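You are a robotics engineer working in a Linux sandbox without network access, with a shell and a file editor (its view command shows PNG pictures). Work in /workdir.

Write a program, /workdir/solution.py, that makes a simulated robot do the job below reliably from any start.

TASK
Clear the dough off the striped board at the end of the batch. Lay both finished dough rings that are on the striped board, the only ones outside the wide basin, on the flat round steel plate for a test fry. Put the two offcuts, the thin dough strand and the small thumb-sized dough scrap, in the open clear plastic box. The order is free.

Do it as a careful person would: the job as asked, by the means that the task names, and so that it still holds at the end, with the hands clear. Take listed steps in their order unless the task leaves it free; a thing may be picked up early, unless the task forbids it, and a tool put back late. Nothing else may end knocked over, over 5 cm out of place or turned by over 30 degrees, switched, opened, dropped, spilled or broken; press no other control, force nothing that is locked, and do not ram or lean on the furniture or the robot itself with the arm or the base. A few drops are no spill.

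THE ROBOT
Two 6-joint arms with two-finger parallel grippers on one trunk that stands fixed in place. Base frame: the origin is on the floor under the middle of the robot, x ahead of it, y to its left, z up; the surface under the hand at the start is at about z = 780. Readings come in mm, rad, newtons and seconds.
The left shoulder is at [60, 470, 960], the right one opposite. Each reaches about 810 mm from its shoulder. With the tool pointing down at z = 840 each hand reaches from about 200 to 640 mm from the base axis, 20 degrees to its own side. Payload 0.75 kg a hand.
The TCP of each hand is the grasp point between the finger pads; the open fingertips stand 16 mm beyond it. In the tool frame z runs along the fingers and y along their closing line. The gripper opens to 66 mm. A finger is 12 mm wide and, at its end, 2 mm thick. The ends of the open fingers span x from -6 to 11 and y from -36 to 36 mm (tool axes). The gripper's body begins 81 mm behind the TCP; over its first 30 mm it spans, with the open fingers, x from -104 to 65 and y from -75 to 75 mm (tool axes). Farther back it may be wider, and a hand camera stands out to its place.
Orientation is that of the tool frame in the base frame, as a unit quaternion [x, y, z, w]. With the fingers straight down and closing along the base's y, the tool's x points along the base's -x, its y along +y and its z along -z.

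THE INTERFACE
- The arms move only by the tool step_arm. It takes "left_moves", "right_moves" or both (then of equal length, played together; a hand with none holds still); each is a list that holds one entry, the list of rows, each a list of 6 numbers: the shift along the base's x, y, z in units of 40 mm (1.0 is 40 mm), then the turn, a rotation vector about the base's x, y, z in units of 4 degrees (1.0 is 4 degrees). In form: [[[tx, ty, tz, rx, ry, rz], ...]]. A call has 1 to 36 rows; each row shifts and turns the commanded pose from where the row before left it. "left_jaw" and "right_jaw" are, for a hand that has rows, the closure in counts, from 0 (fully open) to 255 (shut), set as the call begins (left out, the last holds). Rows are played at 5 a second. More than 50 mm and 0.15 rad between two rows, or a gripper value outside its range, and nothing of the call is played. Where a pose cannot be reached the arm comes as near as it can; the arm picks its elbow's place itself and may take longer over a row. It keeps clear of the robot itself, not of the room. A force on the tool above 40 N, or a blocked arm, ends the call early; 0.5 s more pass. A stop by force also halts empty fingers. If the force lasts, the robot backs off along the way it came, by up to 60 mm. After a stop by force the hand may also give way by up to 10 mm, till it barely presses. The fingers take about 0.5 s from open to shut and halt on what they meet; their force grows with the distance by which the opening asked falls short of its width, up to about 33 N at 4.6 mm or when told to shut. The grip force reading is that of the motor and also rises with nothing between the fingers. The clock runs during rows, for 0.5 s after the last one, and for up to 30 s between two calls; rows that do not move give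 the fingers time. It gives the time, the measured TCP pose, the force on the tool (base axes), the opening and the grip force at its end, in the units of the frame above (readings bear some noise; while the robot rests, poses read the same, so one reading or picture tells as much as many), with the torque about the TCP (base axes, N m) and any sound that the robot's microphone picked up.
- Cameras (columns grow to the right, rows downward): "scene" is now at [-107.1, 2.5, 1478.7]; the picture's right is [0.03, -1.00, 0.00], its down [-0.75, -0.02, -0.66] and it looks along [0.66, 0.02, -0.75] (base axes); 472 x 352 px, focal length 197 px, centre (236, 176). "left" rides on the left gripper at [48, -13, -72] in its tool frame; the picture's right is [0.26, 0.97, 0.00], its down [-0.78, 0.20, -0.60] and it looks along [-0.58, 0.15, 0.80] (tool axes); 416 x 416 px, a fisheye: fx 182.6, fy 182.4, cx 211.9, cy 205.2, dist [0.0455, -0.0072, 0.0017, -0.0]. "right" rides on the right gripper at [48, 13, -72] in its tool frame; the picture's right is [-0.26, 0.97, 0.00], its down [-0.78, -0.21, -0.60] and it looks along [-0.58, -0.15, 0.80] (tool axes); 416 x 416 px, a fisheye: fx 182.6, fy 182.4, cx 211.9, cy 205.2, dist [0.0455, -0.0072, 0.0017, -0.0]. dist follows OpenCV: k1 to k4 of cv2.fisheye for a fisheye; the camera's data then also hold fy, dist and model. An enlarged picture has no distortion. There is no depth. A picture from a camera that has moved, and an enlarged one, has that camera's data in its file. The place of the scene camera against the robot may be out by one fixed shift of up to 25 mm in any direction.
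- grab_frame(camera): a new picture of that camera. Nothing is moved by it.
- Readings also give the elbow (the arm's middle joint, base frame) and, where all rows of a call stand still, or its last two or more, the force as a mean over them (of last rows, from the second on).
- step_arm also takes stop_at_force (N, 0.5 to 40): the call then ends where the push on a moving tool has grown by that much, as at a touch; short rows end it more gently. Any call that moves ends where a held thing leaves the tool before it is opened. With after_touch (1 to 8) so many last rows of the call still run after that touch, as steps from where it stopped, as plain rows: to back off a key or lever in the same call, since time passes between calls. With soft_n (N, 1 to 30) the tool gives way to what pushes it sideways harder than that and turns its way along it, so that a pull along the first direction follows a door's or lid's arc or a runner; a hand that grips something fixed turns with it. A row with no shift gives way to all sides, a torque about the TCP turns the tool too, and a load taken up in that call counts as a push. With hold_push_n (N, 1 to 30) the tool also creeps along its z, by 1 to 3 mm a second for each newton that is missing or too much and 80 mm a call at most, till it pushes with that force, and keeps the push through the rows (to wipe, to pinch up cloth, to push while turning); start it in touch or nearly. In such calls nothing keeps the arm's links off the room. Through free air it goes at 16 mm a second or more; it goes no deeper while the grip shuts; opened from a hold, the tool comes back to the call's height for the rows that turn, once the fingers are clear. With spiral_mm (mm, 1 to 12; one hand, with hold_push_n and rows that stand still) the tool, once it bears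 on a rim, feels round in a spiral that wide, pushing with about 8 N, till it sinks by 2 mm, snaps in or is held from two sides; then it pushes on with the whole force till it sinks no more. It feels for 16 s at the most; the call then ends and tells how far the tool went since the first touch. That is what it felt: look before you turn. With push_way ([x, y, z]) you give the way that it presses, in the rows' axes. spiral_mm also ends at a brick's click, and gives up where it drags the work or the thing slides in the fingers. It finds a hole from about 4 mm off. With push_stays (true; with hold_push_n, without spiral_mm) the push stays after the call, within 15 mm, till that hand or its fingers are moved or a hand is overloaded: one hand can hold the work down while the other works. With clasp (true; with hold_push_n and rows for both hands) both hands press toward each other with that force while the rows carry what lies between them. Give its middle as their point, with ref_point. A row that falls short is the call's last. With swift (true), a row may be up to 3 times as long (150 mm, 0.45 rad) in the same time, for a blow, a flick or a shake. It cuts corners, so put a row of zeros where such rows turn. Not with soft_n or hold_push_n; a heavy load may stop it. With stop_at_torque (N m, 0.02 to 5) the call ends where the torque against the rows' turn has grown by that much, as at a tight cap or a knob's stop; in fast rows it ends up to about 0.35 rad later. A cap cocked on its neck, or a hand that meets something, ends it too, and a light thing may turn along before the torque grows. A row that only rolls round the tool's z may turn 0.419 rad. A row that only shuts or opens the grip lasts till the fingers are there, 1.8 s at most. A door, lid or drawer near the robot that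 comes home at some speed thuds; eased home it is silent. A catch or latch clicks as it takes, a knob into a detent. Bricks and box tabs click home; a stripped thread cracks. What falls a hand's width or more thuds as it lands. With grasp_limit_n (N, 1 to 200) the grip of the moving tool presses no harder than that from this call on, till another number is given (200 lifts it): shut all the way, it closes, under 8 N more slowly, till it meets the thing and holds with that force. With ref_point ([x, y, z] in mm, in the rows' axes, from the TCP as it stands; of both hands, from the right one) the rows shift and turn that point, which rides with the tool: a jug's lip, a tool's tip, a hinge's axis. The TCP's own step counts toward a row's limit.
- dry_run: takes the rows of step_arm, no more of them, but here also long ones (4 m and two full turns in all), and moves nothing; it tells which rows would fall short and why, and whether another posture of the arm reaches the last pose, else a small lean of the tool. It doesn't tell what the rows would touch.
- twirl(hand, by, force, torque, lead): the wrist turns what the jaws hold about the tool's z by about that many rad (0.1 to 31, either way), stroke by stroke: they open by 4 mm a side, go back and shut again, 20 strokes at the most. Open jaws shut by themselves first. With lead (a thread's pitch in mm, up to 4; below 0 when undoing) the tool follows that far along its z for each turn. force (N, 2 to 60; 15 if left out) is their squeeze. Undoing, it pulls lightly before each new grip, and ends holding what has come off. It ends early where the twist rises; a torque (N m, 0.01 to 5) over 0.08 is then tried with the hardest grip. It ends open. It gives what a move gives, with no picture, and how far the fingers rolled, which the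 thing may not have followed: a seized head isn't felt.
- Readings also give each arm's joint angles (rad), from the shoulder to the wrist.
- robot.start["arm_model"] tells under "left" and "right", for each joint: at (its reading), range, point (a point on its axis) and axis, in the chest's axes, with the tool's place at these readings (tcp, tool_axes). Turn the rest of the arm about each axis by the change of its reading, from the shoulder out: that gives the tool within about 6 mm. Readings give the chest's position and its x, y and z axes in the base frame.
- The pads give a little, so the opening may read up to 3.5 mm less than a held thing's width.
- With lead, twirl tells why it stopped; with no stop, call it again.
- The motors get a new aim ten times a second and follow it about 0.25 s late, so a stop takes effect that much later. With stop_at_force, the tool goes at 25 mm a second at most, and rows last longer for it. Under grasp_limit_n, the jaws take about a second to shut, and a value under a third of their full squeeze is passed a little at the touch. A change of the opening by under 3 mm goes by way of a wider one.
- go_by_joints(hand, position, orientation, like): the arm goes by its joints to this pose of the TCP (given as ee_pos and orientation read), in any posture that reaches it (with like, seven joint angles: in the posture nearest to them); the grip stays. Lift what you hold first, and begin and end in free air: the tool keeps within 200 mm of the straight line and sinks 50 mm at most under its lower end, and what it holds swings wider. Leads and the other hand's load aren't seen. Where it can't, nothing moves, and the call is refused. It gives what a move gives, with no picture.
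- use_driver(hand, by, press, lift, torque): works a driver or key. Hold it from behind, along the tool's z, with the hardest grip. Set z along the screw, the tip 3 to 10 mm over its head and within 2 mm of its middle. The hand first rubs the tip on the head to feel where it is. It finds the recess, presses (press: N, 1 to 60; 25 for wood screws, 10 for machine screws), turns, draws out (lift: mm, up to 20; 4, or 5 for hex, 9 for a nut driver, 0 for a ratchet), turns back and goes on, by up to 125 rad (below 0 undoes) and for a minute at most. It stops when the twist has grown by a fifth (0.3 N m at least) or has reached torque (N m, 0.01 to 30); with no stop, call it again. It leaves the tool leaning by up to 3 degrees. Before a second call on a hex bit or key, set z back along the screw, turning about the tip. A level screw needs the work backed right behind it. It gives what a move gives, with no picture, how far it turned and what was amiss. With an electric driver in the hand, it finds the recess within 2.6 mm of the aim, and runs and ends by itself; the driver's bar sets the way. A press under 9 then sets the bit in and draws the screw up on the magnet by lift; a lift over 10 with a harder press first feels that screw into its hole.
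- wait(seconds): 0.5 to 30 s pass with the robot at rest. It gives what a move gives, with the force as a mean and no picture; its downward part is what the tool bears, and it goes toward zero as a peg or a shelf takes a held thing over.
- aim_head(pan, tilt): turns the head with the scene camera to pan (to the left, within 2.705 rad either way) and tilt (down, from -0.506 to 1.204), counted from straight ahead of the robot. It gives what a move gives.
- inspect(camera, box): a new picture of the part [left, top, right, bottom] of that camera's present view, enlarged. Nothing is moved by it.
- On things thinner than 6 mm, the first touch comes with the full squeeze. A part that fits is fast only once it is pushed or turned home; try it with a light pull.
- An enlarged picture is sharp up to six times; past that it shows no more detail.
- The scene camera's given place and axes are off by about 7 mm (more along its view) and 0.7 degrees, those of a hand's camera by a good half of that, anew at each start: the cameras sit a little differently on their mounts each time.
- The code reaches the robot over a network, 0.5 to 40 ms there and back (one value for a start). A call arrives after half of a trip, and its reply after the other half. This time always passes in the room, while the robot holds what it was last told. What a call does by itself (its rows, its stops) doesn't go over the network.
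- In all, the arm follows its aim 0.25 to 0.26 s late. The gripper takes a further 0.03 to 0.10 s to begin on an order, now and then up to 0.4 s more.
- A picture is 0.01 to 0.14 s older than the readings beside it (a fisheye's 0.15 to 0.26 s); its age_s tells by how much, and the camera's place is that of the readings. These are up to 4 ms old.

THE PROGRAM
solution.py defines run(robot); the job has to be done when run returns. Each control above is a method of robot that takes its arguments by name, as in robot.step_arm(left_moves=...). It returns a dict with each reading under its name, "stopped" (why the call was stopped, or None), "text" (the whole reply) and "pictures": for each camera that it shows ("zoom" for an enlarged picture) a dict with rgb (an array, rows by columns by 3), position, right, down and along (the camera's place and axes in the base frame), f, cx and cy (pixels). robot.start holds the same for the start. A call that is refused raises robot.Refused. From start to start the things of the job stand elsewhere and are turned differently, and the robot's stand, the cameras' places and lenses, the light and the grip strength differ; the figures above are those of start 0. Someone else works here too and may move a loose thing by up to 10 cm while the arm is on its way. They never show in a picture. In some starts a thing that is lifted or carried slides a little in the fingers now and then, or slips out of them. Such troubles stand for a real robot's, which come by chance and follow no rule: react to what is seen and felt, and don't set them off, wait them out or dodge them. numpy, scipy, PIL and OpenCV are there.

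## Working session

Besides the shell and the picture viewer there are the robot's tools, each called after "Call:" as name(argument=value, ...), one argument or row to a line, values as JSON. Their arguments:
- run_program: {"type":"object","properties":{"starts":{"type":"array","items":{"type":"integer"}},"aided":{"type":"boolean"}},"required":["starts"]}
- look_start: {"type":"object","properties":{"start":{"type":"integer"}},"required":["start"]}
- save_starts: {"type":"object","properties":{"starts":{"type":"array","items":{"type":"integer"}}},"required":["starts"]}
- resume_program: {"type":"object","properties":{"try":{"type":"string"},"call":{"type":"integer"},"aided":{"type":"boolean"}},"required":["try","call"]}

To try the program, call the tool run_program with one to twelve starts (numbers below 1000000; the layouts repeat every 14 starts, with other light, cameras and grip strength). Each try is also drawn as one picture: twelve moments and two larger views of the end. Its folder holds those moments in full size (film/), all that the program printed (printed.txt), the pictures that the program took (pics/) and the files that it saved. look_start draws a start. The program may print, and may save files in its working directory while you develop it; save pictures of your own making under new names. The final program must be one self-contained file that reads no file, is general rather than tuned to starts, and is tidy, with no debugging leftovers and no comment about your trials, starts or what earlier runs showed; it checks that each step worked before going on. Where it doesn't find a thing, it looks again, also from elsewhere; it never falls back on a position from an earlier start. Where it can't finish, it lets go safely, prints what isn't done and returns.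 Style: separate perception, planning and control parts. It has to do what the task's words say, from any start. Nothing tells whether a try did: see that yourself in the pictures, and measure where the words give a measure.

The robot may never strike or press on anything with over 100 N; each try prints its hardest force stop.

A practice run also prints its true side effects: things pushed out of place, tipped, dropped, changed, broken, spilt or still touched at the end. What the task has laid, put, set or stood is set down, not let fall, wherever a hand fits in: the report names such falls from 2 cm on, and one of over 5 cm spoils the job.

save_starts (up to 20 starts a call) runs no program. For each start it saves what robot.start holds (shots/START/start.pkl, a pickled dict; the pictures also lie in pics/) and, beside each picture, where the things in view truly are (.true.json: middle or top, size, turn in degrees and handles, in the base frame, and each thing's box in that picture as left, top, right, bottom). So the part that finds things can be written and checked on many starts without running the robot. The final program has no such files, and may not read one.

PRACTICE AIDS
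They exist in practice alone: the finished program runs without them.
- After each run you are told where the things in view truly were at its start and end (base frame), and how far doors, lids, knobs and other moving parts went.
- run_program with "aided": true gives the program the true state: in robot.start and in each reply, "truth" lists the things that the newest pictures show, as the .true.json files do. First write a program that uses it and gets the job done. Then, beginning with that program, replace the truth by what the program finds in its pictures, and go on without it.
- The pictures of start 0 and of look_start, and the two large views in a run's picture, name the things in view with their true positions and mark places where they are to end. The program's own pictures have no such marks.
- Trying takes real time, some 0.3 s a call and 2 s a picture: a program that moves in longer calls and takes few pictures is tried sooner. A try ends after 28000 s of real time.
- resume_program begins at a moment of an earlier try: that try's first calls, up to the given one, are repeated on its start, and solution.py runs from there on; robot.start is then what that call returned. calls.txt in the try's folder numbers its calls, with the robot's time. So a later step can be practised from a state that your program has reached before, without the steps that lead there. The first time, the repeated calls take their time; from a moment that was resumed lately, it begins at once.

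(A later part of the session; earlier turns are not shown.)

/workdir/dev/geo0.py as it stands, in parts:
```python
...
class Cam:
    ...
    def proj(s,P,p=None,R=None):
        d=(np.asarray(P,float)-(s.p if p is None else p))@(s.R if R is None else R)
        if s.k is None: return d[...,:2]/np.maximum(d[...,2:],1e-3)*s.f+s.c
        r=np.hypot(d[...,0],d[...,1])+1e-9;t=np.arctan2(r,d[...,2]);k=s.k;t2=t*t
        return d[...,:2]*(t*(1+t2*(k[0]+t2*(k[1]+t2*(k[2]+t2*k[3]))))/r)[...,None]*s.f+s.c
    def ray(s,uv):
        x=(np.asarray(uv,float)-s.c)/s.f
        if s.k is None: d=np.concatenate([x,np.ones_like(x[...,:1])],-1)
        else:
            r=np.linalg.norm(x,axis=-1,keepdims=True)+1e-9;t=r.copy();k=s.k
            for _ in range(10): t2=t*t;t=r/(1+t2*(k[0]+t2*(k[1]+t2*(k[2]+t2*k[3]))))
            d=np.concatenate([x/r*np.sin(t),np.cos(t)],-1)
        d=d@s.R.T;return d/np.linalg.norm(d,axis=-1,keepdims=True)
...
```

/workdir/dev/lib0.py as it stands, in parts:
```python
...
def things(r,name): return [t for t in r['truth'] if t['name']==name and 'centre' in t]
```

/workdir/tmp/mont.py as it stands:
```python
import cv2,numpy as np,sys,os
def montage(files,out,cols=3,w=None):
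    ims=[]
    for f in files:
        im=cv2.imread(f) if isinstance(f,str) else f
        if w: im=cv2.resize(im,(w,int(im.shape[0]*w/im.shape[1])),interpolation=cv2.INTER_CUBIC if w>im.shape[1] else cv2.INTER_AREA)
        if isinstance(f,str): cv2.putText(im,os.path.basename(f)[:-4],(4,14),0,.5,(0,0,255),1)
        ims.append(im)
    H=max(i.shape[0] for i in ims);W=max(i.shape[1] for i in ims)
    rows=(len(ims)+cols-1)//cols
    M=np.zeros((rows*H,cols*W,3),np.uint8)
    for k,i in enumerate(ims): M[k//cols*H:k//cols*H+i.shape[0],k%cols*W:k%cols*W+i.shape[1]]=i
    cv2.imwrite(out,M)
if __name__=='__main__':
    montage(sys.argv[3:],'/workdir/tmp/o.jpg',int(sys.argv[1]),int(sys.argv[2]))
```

View /workdir/tmp/o.jpg

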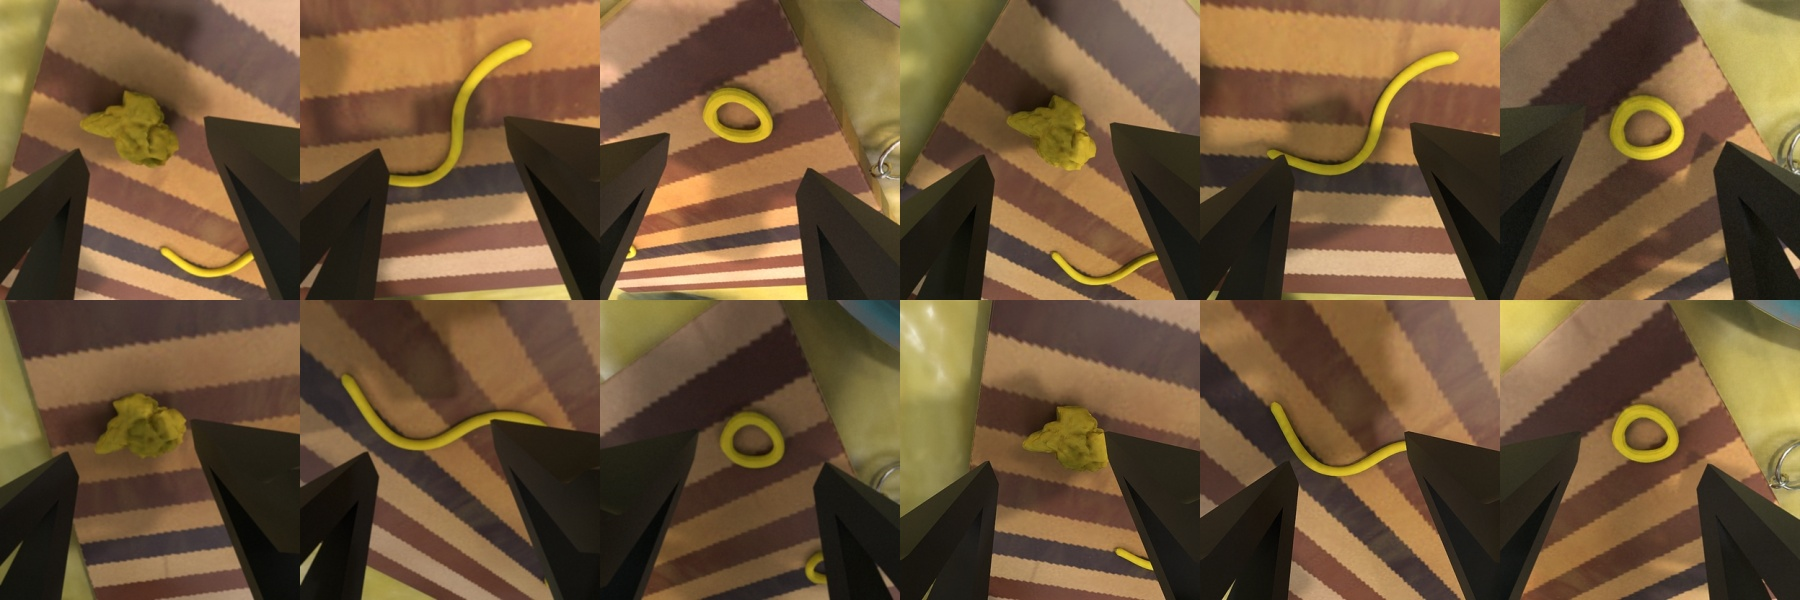

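```bash
cd /workdir; cat > tmp/a.py <<'E'
import sys,glob;sys.path[:0]=['dev','tmp']
from geo0 import *
from mont import montage
ims=[];res=[]
for run in sorted(glob.glob('runs/00[45]*/log.pkl')):
    L=pickle.load(open(run,'rb'))
    for e in L:
        if e['tag']!='ztips': continue
        c=Cam(e['pic']);c.p=e['R'].T@(c.p-e['p']);c.R=e['R'].T@c.R
        g=cv2.GaussianBlur(c.rgb.max(2),(0,0),1);w=e['w']
        m=(g<.33*np.percentile(g,90)+5).astype(np.uint8);m=cv2.morphologyEx(m,cv2.MORPH_OPEN,np.ones((2,2)))
        n,lab=cv2.connectedComponents(m);im=c.rgb[...,::-1].copy();rays=[];polys=[]
        for sg in(-1,1):
            u,v=c.proj([3,sg*(w/2+5),-8]).astype(int)
            k=lab[v,np.clip(u,0,415)];mm=(lab==k).astype(np.uint8)
            if sg<0: mm[:,208:]=0
            else: mm[:,:208]=0
            cs=max(cv2.findContours(mm,0,1)[0],key=len);ap=cv2.approxPolyDP(cs,1.5,True)[:,0]
            ap=ap[(ap.min(1)>2)&(ap.max(1)<413)|True]
            i=np.argmin(ap[:,1]+sg*.5*ap[:,0]);rays.append(c.ray(ap[i]));cv2.polylines(im,[ap],True,(0,0,255))
            polys.append([ap[(i+sg*j)%len(ap)] for j in(1,2,-1)])
        t=np.linalg.lstsq(np.c_[-rays[0],rays[1]],[0,w,0],rcond=None)[0]
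        mid=c.p+(t[0]*rays[0]+t[1]*rays[1])/2
        out=[]
        for sg,pl in zip((-1,1),polys):
            for q in pl[:2]:
                d=c.ray(q);out.append((c.p+d*(mid[1]+sg*w/2-c.p[1])/d[1]-mid)[[0,2]])
        print(run[5:16],e['h'][0],mid,'|',*out);res.append(mid)
        if len(ims)<4: ims.append(cv2.resize(c.rgb[...,::-1][130:330,40:376],None,fx=2.5,fy=2.5,interpolation=cv2.INTER_CUBIC))
print(np.median(res,0))
ims=[(255*(i/255.)**.55).astype(np.uint8) for i in ims]
montage(ims,'tmp/o.jpg',2)
E
python3 tmp/a.py
```

```text
004_start0/ l [20.25 -5.51 -2.78] | [-21.08  80.99] [-125.21  358.48] [-17.1   3.8] [-22.67 -28.08]
004_start0/ r [ 9.75  2.08 16.77] | [-8.83  0.22] [-11.91 -16.84] [-10.86   0.93] [ -9.07 -20.81]
004_start2/ l [ 9.55 -2.22 11.17] | [-11.87   4.15] [ -7.68 -32.02] [-9.18 -0.4 ] [-15.82 -37.89]
004_start2/ r [ 5.25  6.62 14.28] | [-9.19  0.39] [-10.56 -11.53] [-10.53   2.18] [-10.11 -16.78]
005_start10 l [-7.76 24.48 70.57] | [ -1.55 -24.5 ] [ -9.7 -18.8] [-16.49   0.09] [-25.05 -44.05]
005_start10 r [ 9.01  3.65 14.19] | [-9.49  0.42] [-13.37 -28.39] [-1.82  3.72] [-12.56   7.62]
005_start13 l [14.67 -0.24 22.66] | [  91.67 -295.14] [  61.28 -184.47] [-21.07   5.94] [-29.13 -44.89]
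005_start13 r [ 5.8   0.57 13.52] | [-9.11  0.07] [-14.11 -29.75] [-9.35 -1.19] [ -2.01 -55.23]
005_start5/ l [22.71  7.03  3.75] | [ 28.09 -87.9 ] [  46.51 -170.26] [-26.59  13.29] [-34.15 -26.29]
005_start5/ r [ 9.95 -2.49 16.97] | [-9.6 -0.6] [-15.65 -36.66] [-10.28  -0.58] [ -6.7 -23.5]
005_start7/ l [-41.03  35.11 108.33] | [-1.25 -7.07] [-40.27  44.83] [-17.7    0.53] [-32.45 -80.68]
005_start7/ r [-1.31  0.82 26.76] | [-9.23  0.63] [-15.48 -35.8 ] [-8.18  2.59] [-10.59  -7.76]
[ 9.28  1.45 15.52]
```

View /workdir/tmp/o.jpg

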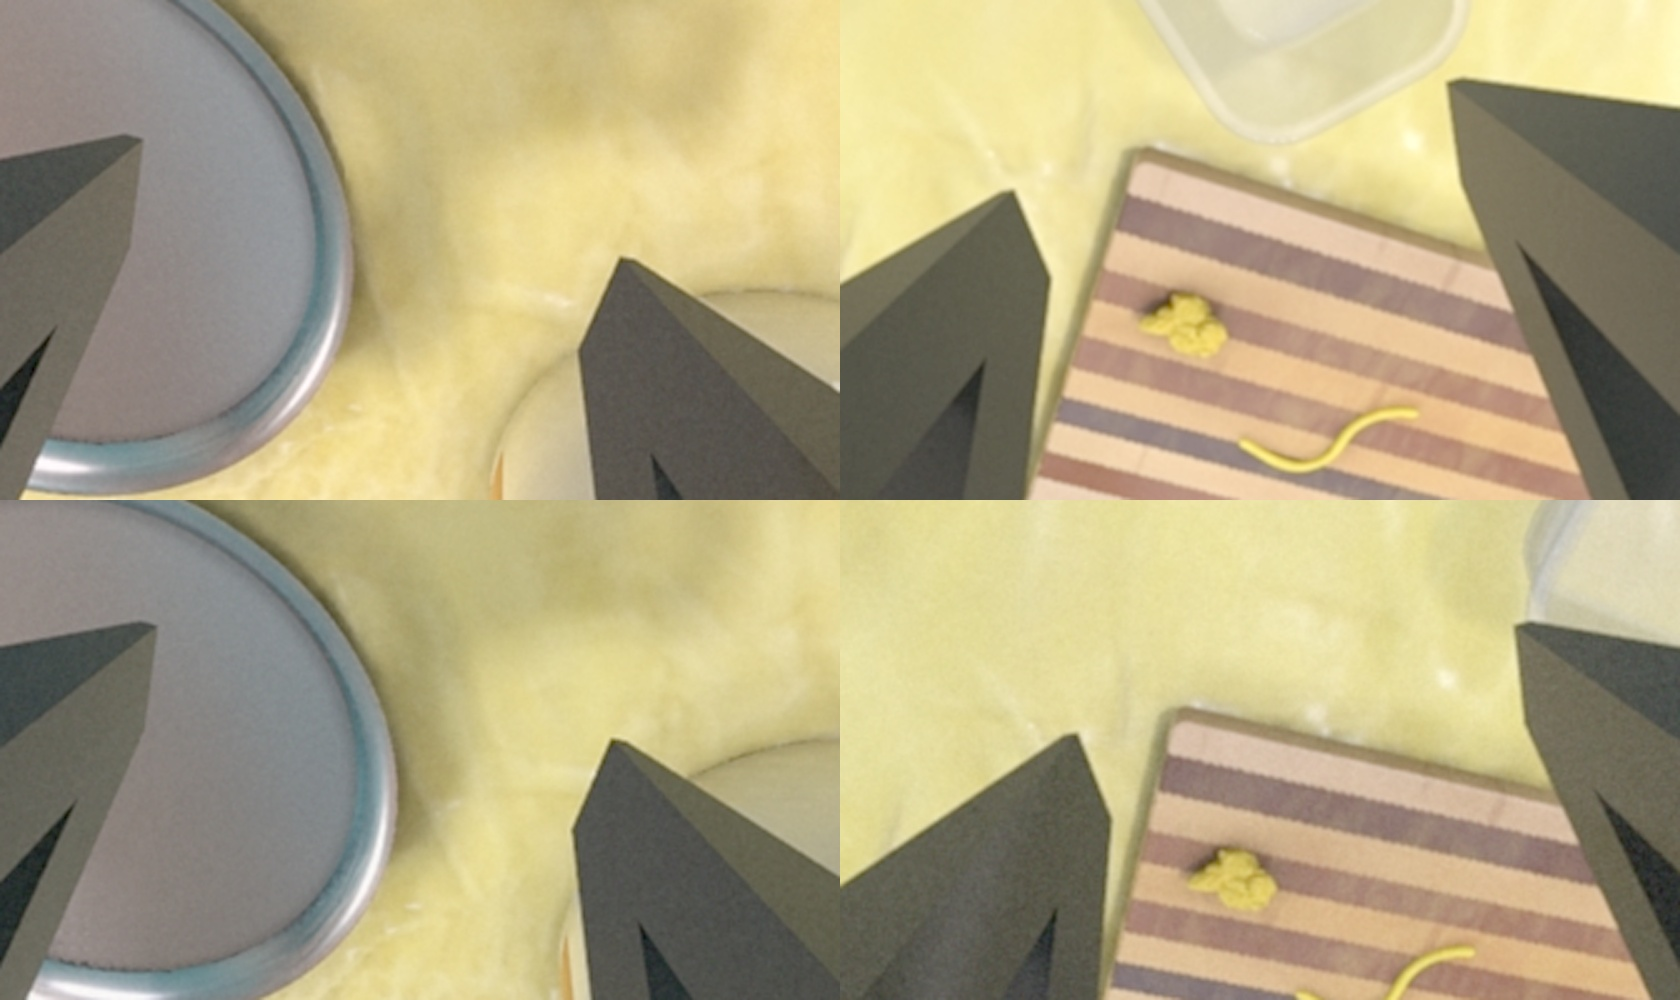

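```bash
cd /workdir; cat > dev/p0_head.py <<'E'
"""Clear the dough off the striped board: the rings onto the steel plate, the offcuts into the box.

The head camera maps the table. A hand's true pose in that map is measured with its own camera,
against the board's stripes and its own fingertips. Lengths are in mm, angles in rad.
"""
import copy
from dataclasses import dataclass, field

import cv2
import numpy as np
from scipy import ndimage
from scipy.optimize import least_squares, minimize
from scipy.signal import find_peaks
from scipy.spatial.transform import Rotation

DEG = np.pi / 180
UP = np.array([0.0, 0.0, 1.0])

# Sizes of the things.
TABLE_Z = 780.0
BOARD_Z = TABLE_Z + 16
BOARD_HALF = np.array([150.0, 105.0])
PLATE_FLOOR_Z = TABLE_Z + 4
PLATE_RIM_Z = TABLE_Z + 25
PLATE_RADIUS = 127.0
BOX_FLOOR_Z = TABLE_Z + 4
BOX_RIM_Z = TABLE_Z + 61
BOX_RIM_HALF = np.array([81.0, 45.0])
BOX_FOOT_HALF = np.array([70.0, 35.0])
BOX_CORNER = 20.0

# The robot's build. The "tip" is the middle between the ends of the two fingers.
SIDE = {"left": 1, "right": -1}
SHOULDER = {name: np.array([60.0, 470.0 * side, 960.0]) for name, side in SIDE.items()}
TIP_IN_TOOL = np.array([2.5, 0.0, 16.0])
TIP_HALF_WIDTH = 4.7
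WRIST_TO_TIP = 216.0
FULL_OPENING = 66.0
TOOL_DOWN = np.diag([-1.0, 1.0, -1.0])


# ======================================================================================
# Geometry
# ======================================================================================

def turn(vector):
    return Rotation.from_rotvec(vector).as_matrix()


def turn_vector(matrix):
    return Rotation.from_matrix(matrix).as_rotvec()


def heading(angle):
    return np.array([np.cos(angle), np.sin(angle)])


def angle_of(vector):
    return float(np.arctan2(vector[1], vector[0]))


def wrap(angle, period=2 * np.pi):
    return (angle + period / 2) % period - period / 2


def length(vectors):
    return np.linalg.norm(vectors, axis=-1)


def at_height(xy, z):
    xy = np.asarray(xy, float)[..., :2]
    return np.concatenate([xy, np.full_like(xy[..., :1], z)], axis=-1)


def rectangle_distance(xy, half, corner=0.0):
    """Signed distance to a centred rectangle with round corners; below zero inside."""
    q = np.abs(xy[..., :2]) - half + corner
    return length(np.maximum(q, 0)) + np.minimum(q.max(axis=-1), 0) - corner


@dataclass
class Pose:
    p: np.ndarray
    R: np.ndarray

    @staticmethod
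    def flat(xy, yaw=0.0):
        return Pose(at_height(xy, 0.0), turn(yaw * UP))

    @property
    def yaw(self):
        return angle_of(self.R[:, 0])

    def __matmul__(self, other):
        return Pose(self.to_world(other.p), self.R @ other.R)

    def inverse(self):
        return Pose(-self.R.T @ self.p, self.R.T)

    def to_world(self, points):
        return np.asarray(points, float) @ self.R.T + self.p

    def to_local(self, points):
        return (np.asarray(points, float) - self.p) @ self.R

    def moved(self, shift, rotation=(0, 0, 0)):
        return Pose(self.p + shift, turn(rotation) @ self.R)


class Grid:
    """Square cells on a level plane; rows run along the frame's x, columns along its y."""

    def __init__(self, frame, half, z, cell):
        self.frame, self.z, self.cell = frame, z, cell
        self.middle = np.ceil(np.broadcast_to(half, 2) / cell).astype(int)
        index = np.moveaxis(np.indices(2 * self.middle + 1), 0, -1)
        self.local = (index - self.middle) * cell
        self.points = self.point(index)

    def point(self, index):
        return self.frame.to_world(at_height((np.asarray(index) - self.middle) * self.cell, self.z))


E
cat > dev/p1_picture.py <<'E'
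# ======================================================================================
# Perception
# ======================================================================================

class Picture:
    """A picture with its camera, as layers that do not depend on exposure or colour cast.

    light is the log brightness; red and blue are log ratios to green, counted from the cloth's.
    """

    def __init__(self, data, cloth=None):
        u, _, vt = np.linalg.svd(np.array([data["right"], data["down"], data["along"]], float).T)
        self.pose = Pose(np.array(data["position"], float), u @ vt)
        self.focal = np.array([data["f"], data.get("fy", data["f"])], float)
        self.centre = np.array([data["cx"], data["cy"]], float) - 0.5
        self.fisheye = np.r_[1.0, data["dist"]] if data.get("model") == "fisheye" else None
        rgb = cv2.GaussianBlur(np.asarray(data["rgb"], np.float32), (0, 0), 0.7)
        log = np.log(rgb + 8)
        self.size = np.array(rgb.shape[1::-1])
        self.light = (log[..., 0] + log[..., 1]) / 2
        red, blue = log[..., 0] - log[..., 1], log[..., 2] - log[..., 1]
        if cloth is None:
            yellow = (np.abs(red - 0.05) < 0.13) & (np.abs(blue + 0.58) < 0.25) & (self.light > 4.3)
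            cloth = [np.median(layer[yellow]) for layer in (red, blue)] if yellow.any() else [0.05, -0.56]
        self.cloth = cloth
        self.red, self.blue = red - cloth[0], blue - cloth[1]
        self.usable = (rgb.max(axis=-1) > 22).astype(np.float32)

    def seen_from(self, pose):
        other = copy.copy(self)
        other.pose = pose
        return other

    def pixel(self, points):
        d = self.pose.to_local(points)
        if self.fisheye is None:
            return d[..., :2] / np.maximum(d[..., 2:], 1.0) * self.focal + self.centre
        radius = length(d[..., :2]) + 1e-9
        theta = np.arctan2(radius, d[..., 2])
        scale = theta * np.polyval(self.fisheye[::-1], theta ** 2) / radius
        return d[..., :2] * scale[..., None] * self.focal + self.centre

    def local_ray(self, pixels):
        xy = (np.asarray(pixels, float) - self.centre) / self.focal
        radius = length(xy)[..., None] + 1e-9
        theta = np.arctan(radius)
        if self.fisheye is not None:
            for _ in range(8):
                theta = radius / np.polyval(self.fisheye[::-1], theta ** 2)
        return np.concatenate([xy / radius * np.sin(theta), np.cos(theta)], axis=-1)

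    def point(self, pixels, z):
        return hit_level(self.pose.p, self.local_ray(pixels) @ self.pose.R.T, z)

    def sample(self, points):
        """The layers at an array of points in space."""
        uv = np.clip(self.pixel(points), -9, 9999).astype(np.float32)
        light, red, blue, usable = (cv2.remap(layer, uv[..., 0], uv[..., 1], cv2.INTER_LINEAR)
                                    for layer in (self.light, self.red, self.blue, self.usable))
        return Colours(light, red, blue, usable > 0.99)

    def colours(self):
        return Colours(self.light, self.red, self.blue, self.usable > 0.99)

    def hide(self, corners):
        """Leave out of all searches what the convex body with these corners covers."""
        share = np.linspace(0, 1, 6)[:, None, None, None]
        spans = share * corners[:, None] + (1 - share) * corners[None]
        pixels = np.clip(self.pixel(spans.reshape(-1, 3)), -5000, 5000).astype(np.int32)
        cv2.fillConvexPoly(self.usable, cv2.convexHull(pixels), 0)


@dataclass
class Colours:
    light: np.ndarray
    red: np.ndarray
    blue: np.ndarray
    usable: np.ndarray

    def cloth(self):
        return self.usable & (np.abs(self.red) < 0.09) & (np.abs(self.blue + 0.03) < 0.2)

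    def wood(self):
        return self.usable & (self.red > 0.13) & (self.red < 0.7) & (np.abs(self.blue - 0.25) < 0.3)

    def steel(self):
        return self.usable & (self.blue > 0.4) & (self.red < 0.25)

    def plastic(self):
        return self.usable & (np.abs(self.red + 0.03) < 0.1) & (self.blue > 0.15) & (self.blue < 0.55)


def hit_level(origin, rays, z):
    return origin + rays * (z - origin[2]) / np.minimum(rays[..., 2:], -1e-3)


def correlate(image, kernel):
    return cv2.filter2D(np.float32(image), -1, np.float32(kernel), borderType=cv2.BORDER_CONSTANT)


def peak(scores):
    """Index of the highest value of a 2D array, to a fraction of a cell, and that value."""
    inner = scores[1:-1, 1:-1]
    i, j = np.add(np.unravel_index(np.argmax(inner), inner.shape), 1)
    index = [i + vertex(*scores[i - 1:i + 2, j]), j + vertex(*scores[i, j - 1:j + 2])]
    return np.array(index), float(scores[i, j])


def vertex(before, here, after):
    return np.clip((after - before) / np.maximum(4 * here - 2 * before - 2 * after, 1e-9), -0.5, 0.5)


# ---- The hand's own fingers ----

def finger_outline(side, opening):
    """The edges round a finger's end that the hand's camera sees, from the tip, in tool axes."""
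    w = TIP_HALF_WIDTH
    outline = np.array([[w + 2.2, 7.6, -14], [w, 1.2, 0], [w, 0, 0], [-w, 0, 0], [-w - 2.6, 0, -16]])
    return (outline + [0, opening / 2, 0]) * [1, side, 1]


def finger_bodies(side, opening):
    """Convex bodies that enclose a finger, from the tip, in tool axes."""
    levels = [(1.5, 6.5, 3), (-38, 13, 24), (-48, 20, 40), (-80, 22, 44)]
    rings = [[[x, side * (opening / 2 + y), z] for x in (-half, half) for y in (-1.5, depth)]
             for z, half, depth in levels]
    return [np.array(lower + upper) for lower, upper in zip(rings, rings[1:])]


def find_finger(picture, side, opening):
    """Pixel of the middle of a finger's end, and the contrast of its outline there."""
    outline = picture.pixel(finger_outline(side, opening))
    end = picture.pixel([0, side * opening / 2, 0])
    slope = [ndimage.gaussian_filter(picture.light, 1.0, order=order) for order in ((0, 1), (1, 0))]
    reach = int(np.abs(outline - end).max()) + 3
    score = np.zeros_like(picture.light)
    for start, stop in zip(outline, outline[1:]):
        along = (stop - start) / length(stop - start)
        outward = side * (along[0] * slope[1] - along[1] * slope[0])
        askew = np.abs(along[0] * slope[0] + along[1] * slope[1])
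        line = np.zeros((2 * reach + 1, 2 * reach + 1), np.uint8)
        ends = [tuple(int(v) for v in np.round((q - end + reach) * 16)) for q in (start, stop)]
        cv2.line(line, *ends, 255, 1, cv2.LINE_AA, 4)
        weight = min(length(stop - start), 25.0) / 80
        score += weight * correlate(np.sqrt(np.clip(outward - askew, 0, None)), line / line.sum())
    index, contrast = peak(score)
    return index[::-1], contrast


def locate_camera_on_hand(picture, opening):
    """The camera's pose seen from the tip, given a picture posed roughly so; None if unsure."""
    first = picture.pose
    for _ in range(2):
        ends, contrast = zip(*(find_finger(picture, side, opening) for side in (-1, 1)))
        rays = picture.local_ray(np.array(ends)) @ first.R.T
        span = np.array([0, opening, 0])
        ranges = np.linalg.lstsq(np.c_[-rays[0], rays[1]], span, rcond=None)[0]
        misfit = length(ranges[1] * rays[1] - ranges[0] * rays[0] - span)
        picture = picture.seen_from(Pose(-ranges @ rays / 2, first.R))
        if misfit > 1.5 or length(picture.pose.p - first.p) > 30:
            return None
    return picture.pose if min(contrast) > 0.15 else None


E
cat > tmp/a.py <<'E'
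import sys,glob,pickle;sys.path[:0]=['dev','tmp']
exec(open('dev/p0_head.py').read()+open('dev/p1_picture.py').read())
np.set_printoptions(precision=1,suppress=True,linewidth=200)
from mont import montage
ims=[];res=[]
for run in sorted(glob.glob('runs/00[345]*/log.pkl')):
    L=pickle.load(open(run,'rb'))
    for h in SIDE:
      out=[]
      for e in L:
        if e['tag'] not in('ztips','zlow','zj128','zj200') or e['h']!=h: continue
        p=Picture(e['pic']);tip=Pose(e['p'],e['R'])@Pose(TIP_IN_TOOL,np.eye(3));p=p.seen_from(tip.inverse()@p.pose)
        m=locate_camera_on_hand(p,e['w'])
        out.append(None if m is None else m.p-p.pose.p)
        if m is not None:
            q=p.seen_from(m);out.append('%.2f'%min(find_finger(q,s,e['w'])[1] for s in(-1,1)));res.append(m.p-p.pose.p);mm=m
            if e['tag']=='ztips' and len(ims)<4:
                im=cv2.resize((255*(e['pic']['rgb'][...,::-1]/255.)**.6).astype(np.uint8),None,fx=2,fy=2)
                for s in(-1,1): cv2.polylines(im,[np.int32((q.pixel(finger_outline(s,e['w']))*2+.5)*16)],False,(0,0,255),1,cv2.LINE_AA,4)
                ims.append(im[250:666,80:720])
                e2=[x for x in L if x['tag']=='h22' and x['h']==h][0];q=Picture(e2['pic']).seen_from(m)
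                for s in(-1,1):
                    for b in finger_bodies(s,e2['w']): q.hide(b)
                im=(255*(e2['pic']['rgb'][...,::-1]/255.)**.6).astype(np.uint8);im[...,0][q.usable==0]=160;ims.append(im)
      print(run[5:16],h[0],*out)
print(np.mean(res,0),np.std(res,0))
montage(ims,'tmp/o.jpg',2)
E
python3 tmp/a.py
```

```text
003_start1/ l [-1.  -0.1  0.6] 0.28 None [-0.4 -0.   0.9] 0.27
003_start1/ r [-0.2 -0.8 -1.7] 0.35 None [-0.1 -0.8 -1.6] 0.35
003_start11 l None None None
003_start11 r [-1.9 -1.2 -0.4] 0.36 None [-1.9 -1.1 -0.5] 0.36
004_start0/ l [-2.1  3.5  8.8] 0.32 [-1.3  3.8  8.6] 0.40
004_start0/ r [-2.3 -1.7 -2.9] 0.48 [-2.1 -1.8 -2.8] 0.37 [-2.5 -1.7 -2.9] 0.33
004_start2/ l [-2.5  2.3  4.2] 0.33 [-1.2  2.9  4.8] 0.38
004_start2/ r [ 2.  -6.3 -0. ] 0.49 [ 2.1 -6.5 -0.1] 0.42 [ 2.4 -6.3 -0.4] 0.34
005_start10 l [-9.7  0.6  6.2] 0.25 None
005_start10 r [-1.2 -3.  -1. ] 0.46 [-1.1 -3.2 -0.8] 0.42 [-1.1 -2.9 -1. ] 0.32
005_start13 l [-5.3  5.7  3. ] 0.32 [-5.2  5.6  2.7] 0.31
005_start13 r [ 1.2 -0.4  1.2] 0.48 [ 1.2 -0.5  1.1] 0.37 [ 1.2 -0.4  1.5] 0.37
005_start5/ l [-1.6 -4.9  2. ] 0.28 [-0.7 -4.8  2.1] 0.27
005_start5/ r [-2.7  2.9 -2.8] 0.42 [-2.5  2.7 -3.2] 0.33 [-2.8  2.5 -2.8] 0.35
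005_start7/ l [0.4 0.9 1.3] 0.25 [1.6 1.3 1.7] 0.29
005_start7/ r [  8.7  -0.5 -13.1] 0.44 [  8.3  -0.9 -13.4] 0.39 [  8.6  -0.9 -13.8] 0.42
[-0.4 -0.5 -0.4] [3.6 3.1 5. ]
```

View /workdir/tmp/o.jpg

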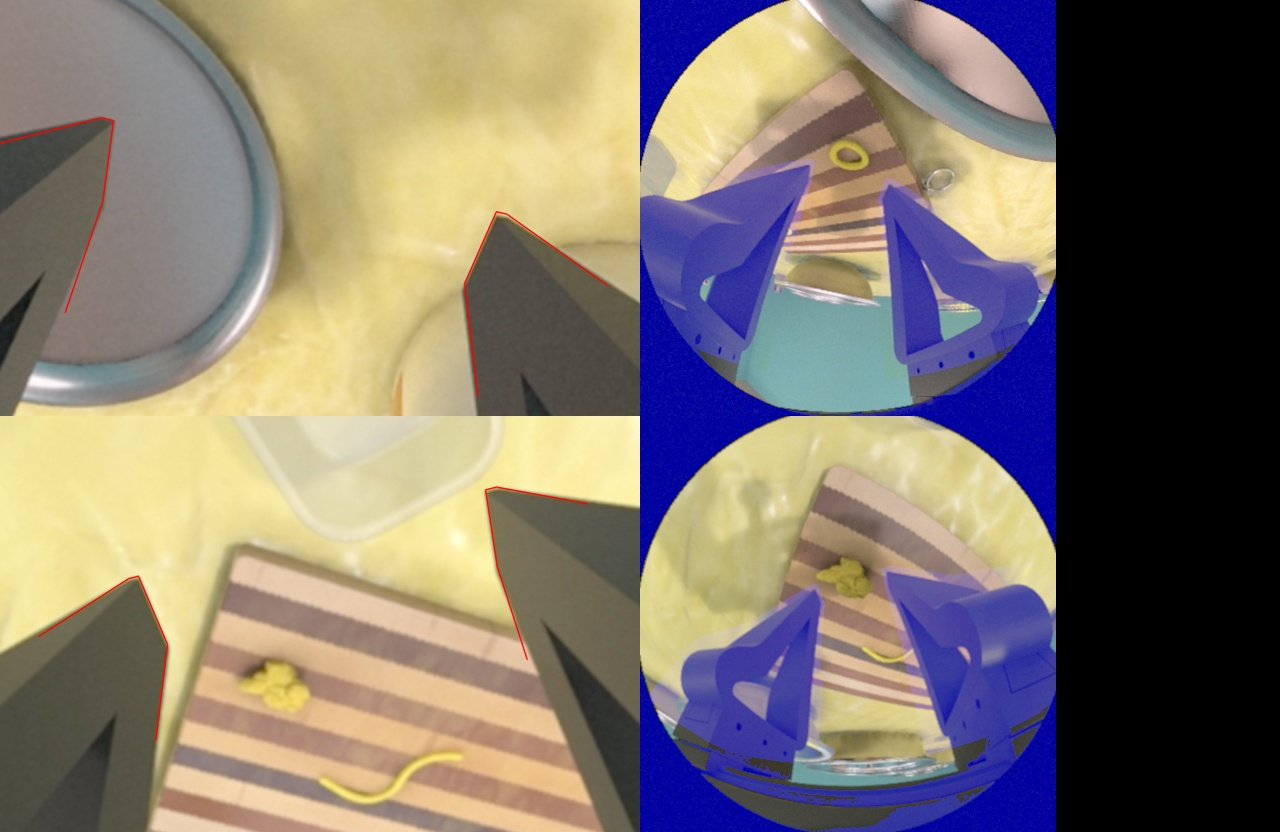

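```bash
cd /workdir; cat > tmp/a.py <<'E'
import sys,glob,pickle;sys.path[:0]=['dev','tmp']
exec(open('dev/p0_head.py').read()+open('dev/p1_picture.py').read().replace('misfit > 1.5','misfit > 3'))
np.set_printoptions(precision=2,suppress=True,linewidth=200)
obs=[];cams={}
for run in sorted(glob.glob('runs/00[345]*/log.pkl')):
    L=pickle.load(open(run,'rb'))
    for e in L:
        if e['tag'] not in('ztips','zlow','zj128'): continue
        p=Picture(e['pic']);tip=Pose(e['p'],e['R'])@Pose(TIP_IN_TOOL,np.eye(3));p=p.seen_from(tip.inverse()@p.pose)
        m=locate_camera_on_hand(p,e['w'])
        if m is None: print('none',run,e['h'],e['tag']);continue
        q=p.seen_from(m);cams.setdefault((run,e['h']),(len(cams),m));I=np.exp(p.light)
        for s in(-1,1):
            o=q.pixel(finger_outline(s,e['w']))
            for k in(0,2,3):
                a,b=o[k],o[k+1];d=(b-a)/length(b-a);n=s*np.array([-d[1],d[0]]);pts=[]
                for t in np.linspace(.15,.85,8):
                    r=np.arange(-6,6.01,.25);P=a+t*(b-a)+r[:,None]*n
                    g=ndimage.gaussian_filter1d(ndimage.map_coordinates(I,P.T[::-1],order=1),3,order=1);pts.append(P[g.argmax()])
                obs.append((cams[(run,e['h'])],p,e['w'],s,k,np.array(pts)))
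def ol(x,s,w):
    z=x[:6] if s<0 else x[6:12]
    return (np.array([[z[0]+z[2],z[3],-14],[z[0],1.2,0],[z[0],0,z[5]],[z[1],0,-z[5]],[z[1]-z[4],0,-16]])+[0,w/2,0])*[1,s,1]
x0=np.r_[[4.7,-4.7,2.2,7.6,2.6,0]*2,np.zeros(6*len(cams))]
def res(x):
    r=[]
    for (i,m),p,w,s,k,pts in obs:
        c=x[12+6*i:18+6*i];o=p.seen_from(m.moved(c[:3],c[3:]*DEG)).pixel(ol(x,s,w)[k:k+2]);d=(o[1]-o[0])/length(o[1]-o[0])
        r.append((pts-o[0])@[-d[1],d[0]])
    return np.r_[np.concatenate(r),x[12:].reshape(-1,6)[:,3:].ravel()*4,10*(x[0]+x[1]+x[6]+x[7])]
s=least_squares(res,x0,loss='soft_l1',f_scale=.5,max_nfev=25)
print(s.x[:6],s.x[6:12],np.median(abs(s.fun)));print(s.x[12:].reshape(-1,6))
E
python3 tmp/a.py
```

```text
none runs/003_start11/log.pkl left zj128
none runs/003_start11/log.pkl left zj128
none runs/005_start10/log.pkl left zlow
[ 5.13 -4.98  4.12  4.02  1.18 -0.09] [ 4.99 -5.14  4.12  3.97  1.47 -0.15] 0.13646745483676911
[[ 0.89 -4.35 -1.92 -2.85  0.07 -0.  ]
 [ 0.59  1.98 -1.12  1.27  0.08  0.  ]
 [ 0.76 -2.02 -1.05 -1.37 -0.03  0.05]
 [ 0.3   1.92 -0.87  1.35  0.22  0.08]
 [ 1.43 -2.51 -0.7  -1.47 -0.41 -0.24]
 [ 0.52  2.03 -0.82  1.31  0.07  0.14]
 [ 0.34 -1.62 -1.   -1.07  0.21  0.04]
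 [ 1.75  1.33  0.12  0.92 -0.78  0.03]
 [ 0.95 -1.95 -0.73 -1.18 -0.13 -0.16]
 [ 2.14  1.41  0.3   0.99 -1.09 -0.08]
 [ 0.19 -3.19 -1.35 -2.02  0.35 -0.13]
 [ 1.19  4.65 -1.57  2.73 -0.12  0.71]
 [ 1.35 -4.3  -1.42 -2.54 -0.26 -0.37]
 [ 0.5   2.58 -0.95  1.61  0.12  0.18]
 [ 0.55 -2.65 -0.87 -1.53  0.11 -0.09]]
```

```bash
cd /workdir; sed -i 's/\[z\[0\],0,z\[5\]\],\[z\[1\],0,-z\[5\]\],\[z\[1\]-z\[4\],0,-16\]/[z[0],0,0],[z[1],0,0],[z[1]-z[4],z[5],-16]/' tmp/a.py; python3 tmp/a.py
```

```text
none runs/003_start11/log.pkl left zj128
none runs/003_start11/log.pkl left zj128
none runs/005_start10/log.pkl left zlow
[ 5.12 -5.06  2.43  8.46  5.01  1.36] [ 5.08 -5.14  2.27  8.66  5.06  1.3 ] 0.11448599993263175
[[ 0.67  0.86 -1.14 -0.16  0.03  0.98]
 [ 0.85 -0.15 -1.21  0.09  0.04 -0.11]
 [ 0.77  0.15 -0.78 -0.04 -0.02  0.04]
 [ 0.53 -0.23 -0.26  0.07  0.   -0.23]
 [ 0.59  0.16 -0.56  0.01  0.02 -0.01]
 [ 0.53 -0.14 -0.37  0.07  0.01 -0.14]
 [ 0.72  0.1  -0.59 -0.09 -0.02  0.19]
 [ 0.34 -0.14 -0.11 -0.01  0.04 -0.02]
 [ 0.74  0.18 -0.42  0.05 -0.05 -0.05]
 [ 0.49 -0.31 -0.28  0.04 -0.02 -0.39]
 [ 0.58  0.16 -0.32 -0.14 -0.01  0.28]
 [ 0.61 -0.07 -0.37  0.17 -0.04 -0.12]
 [ 0.43  0.1  -0.65 -0.18  0.07  0.22]
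 [ 0.54 -0.11 -0.31  0.11  0.02 -0.17]
 [ 0.84  0.08 -0.21 -0.07 -0.07  0.1 ]]
```

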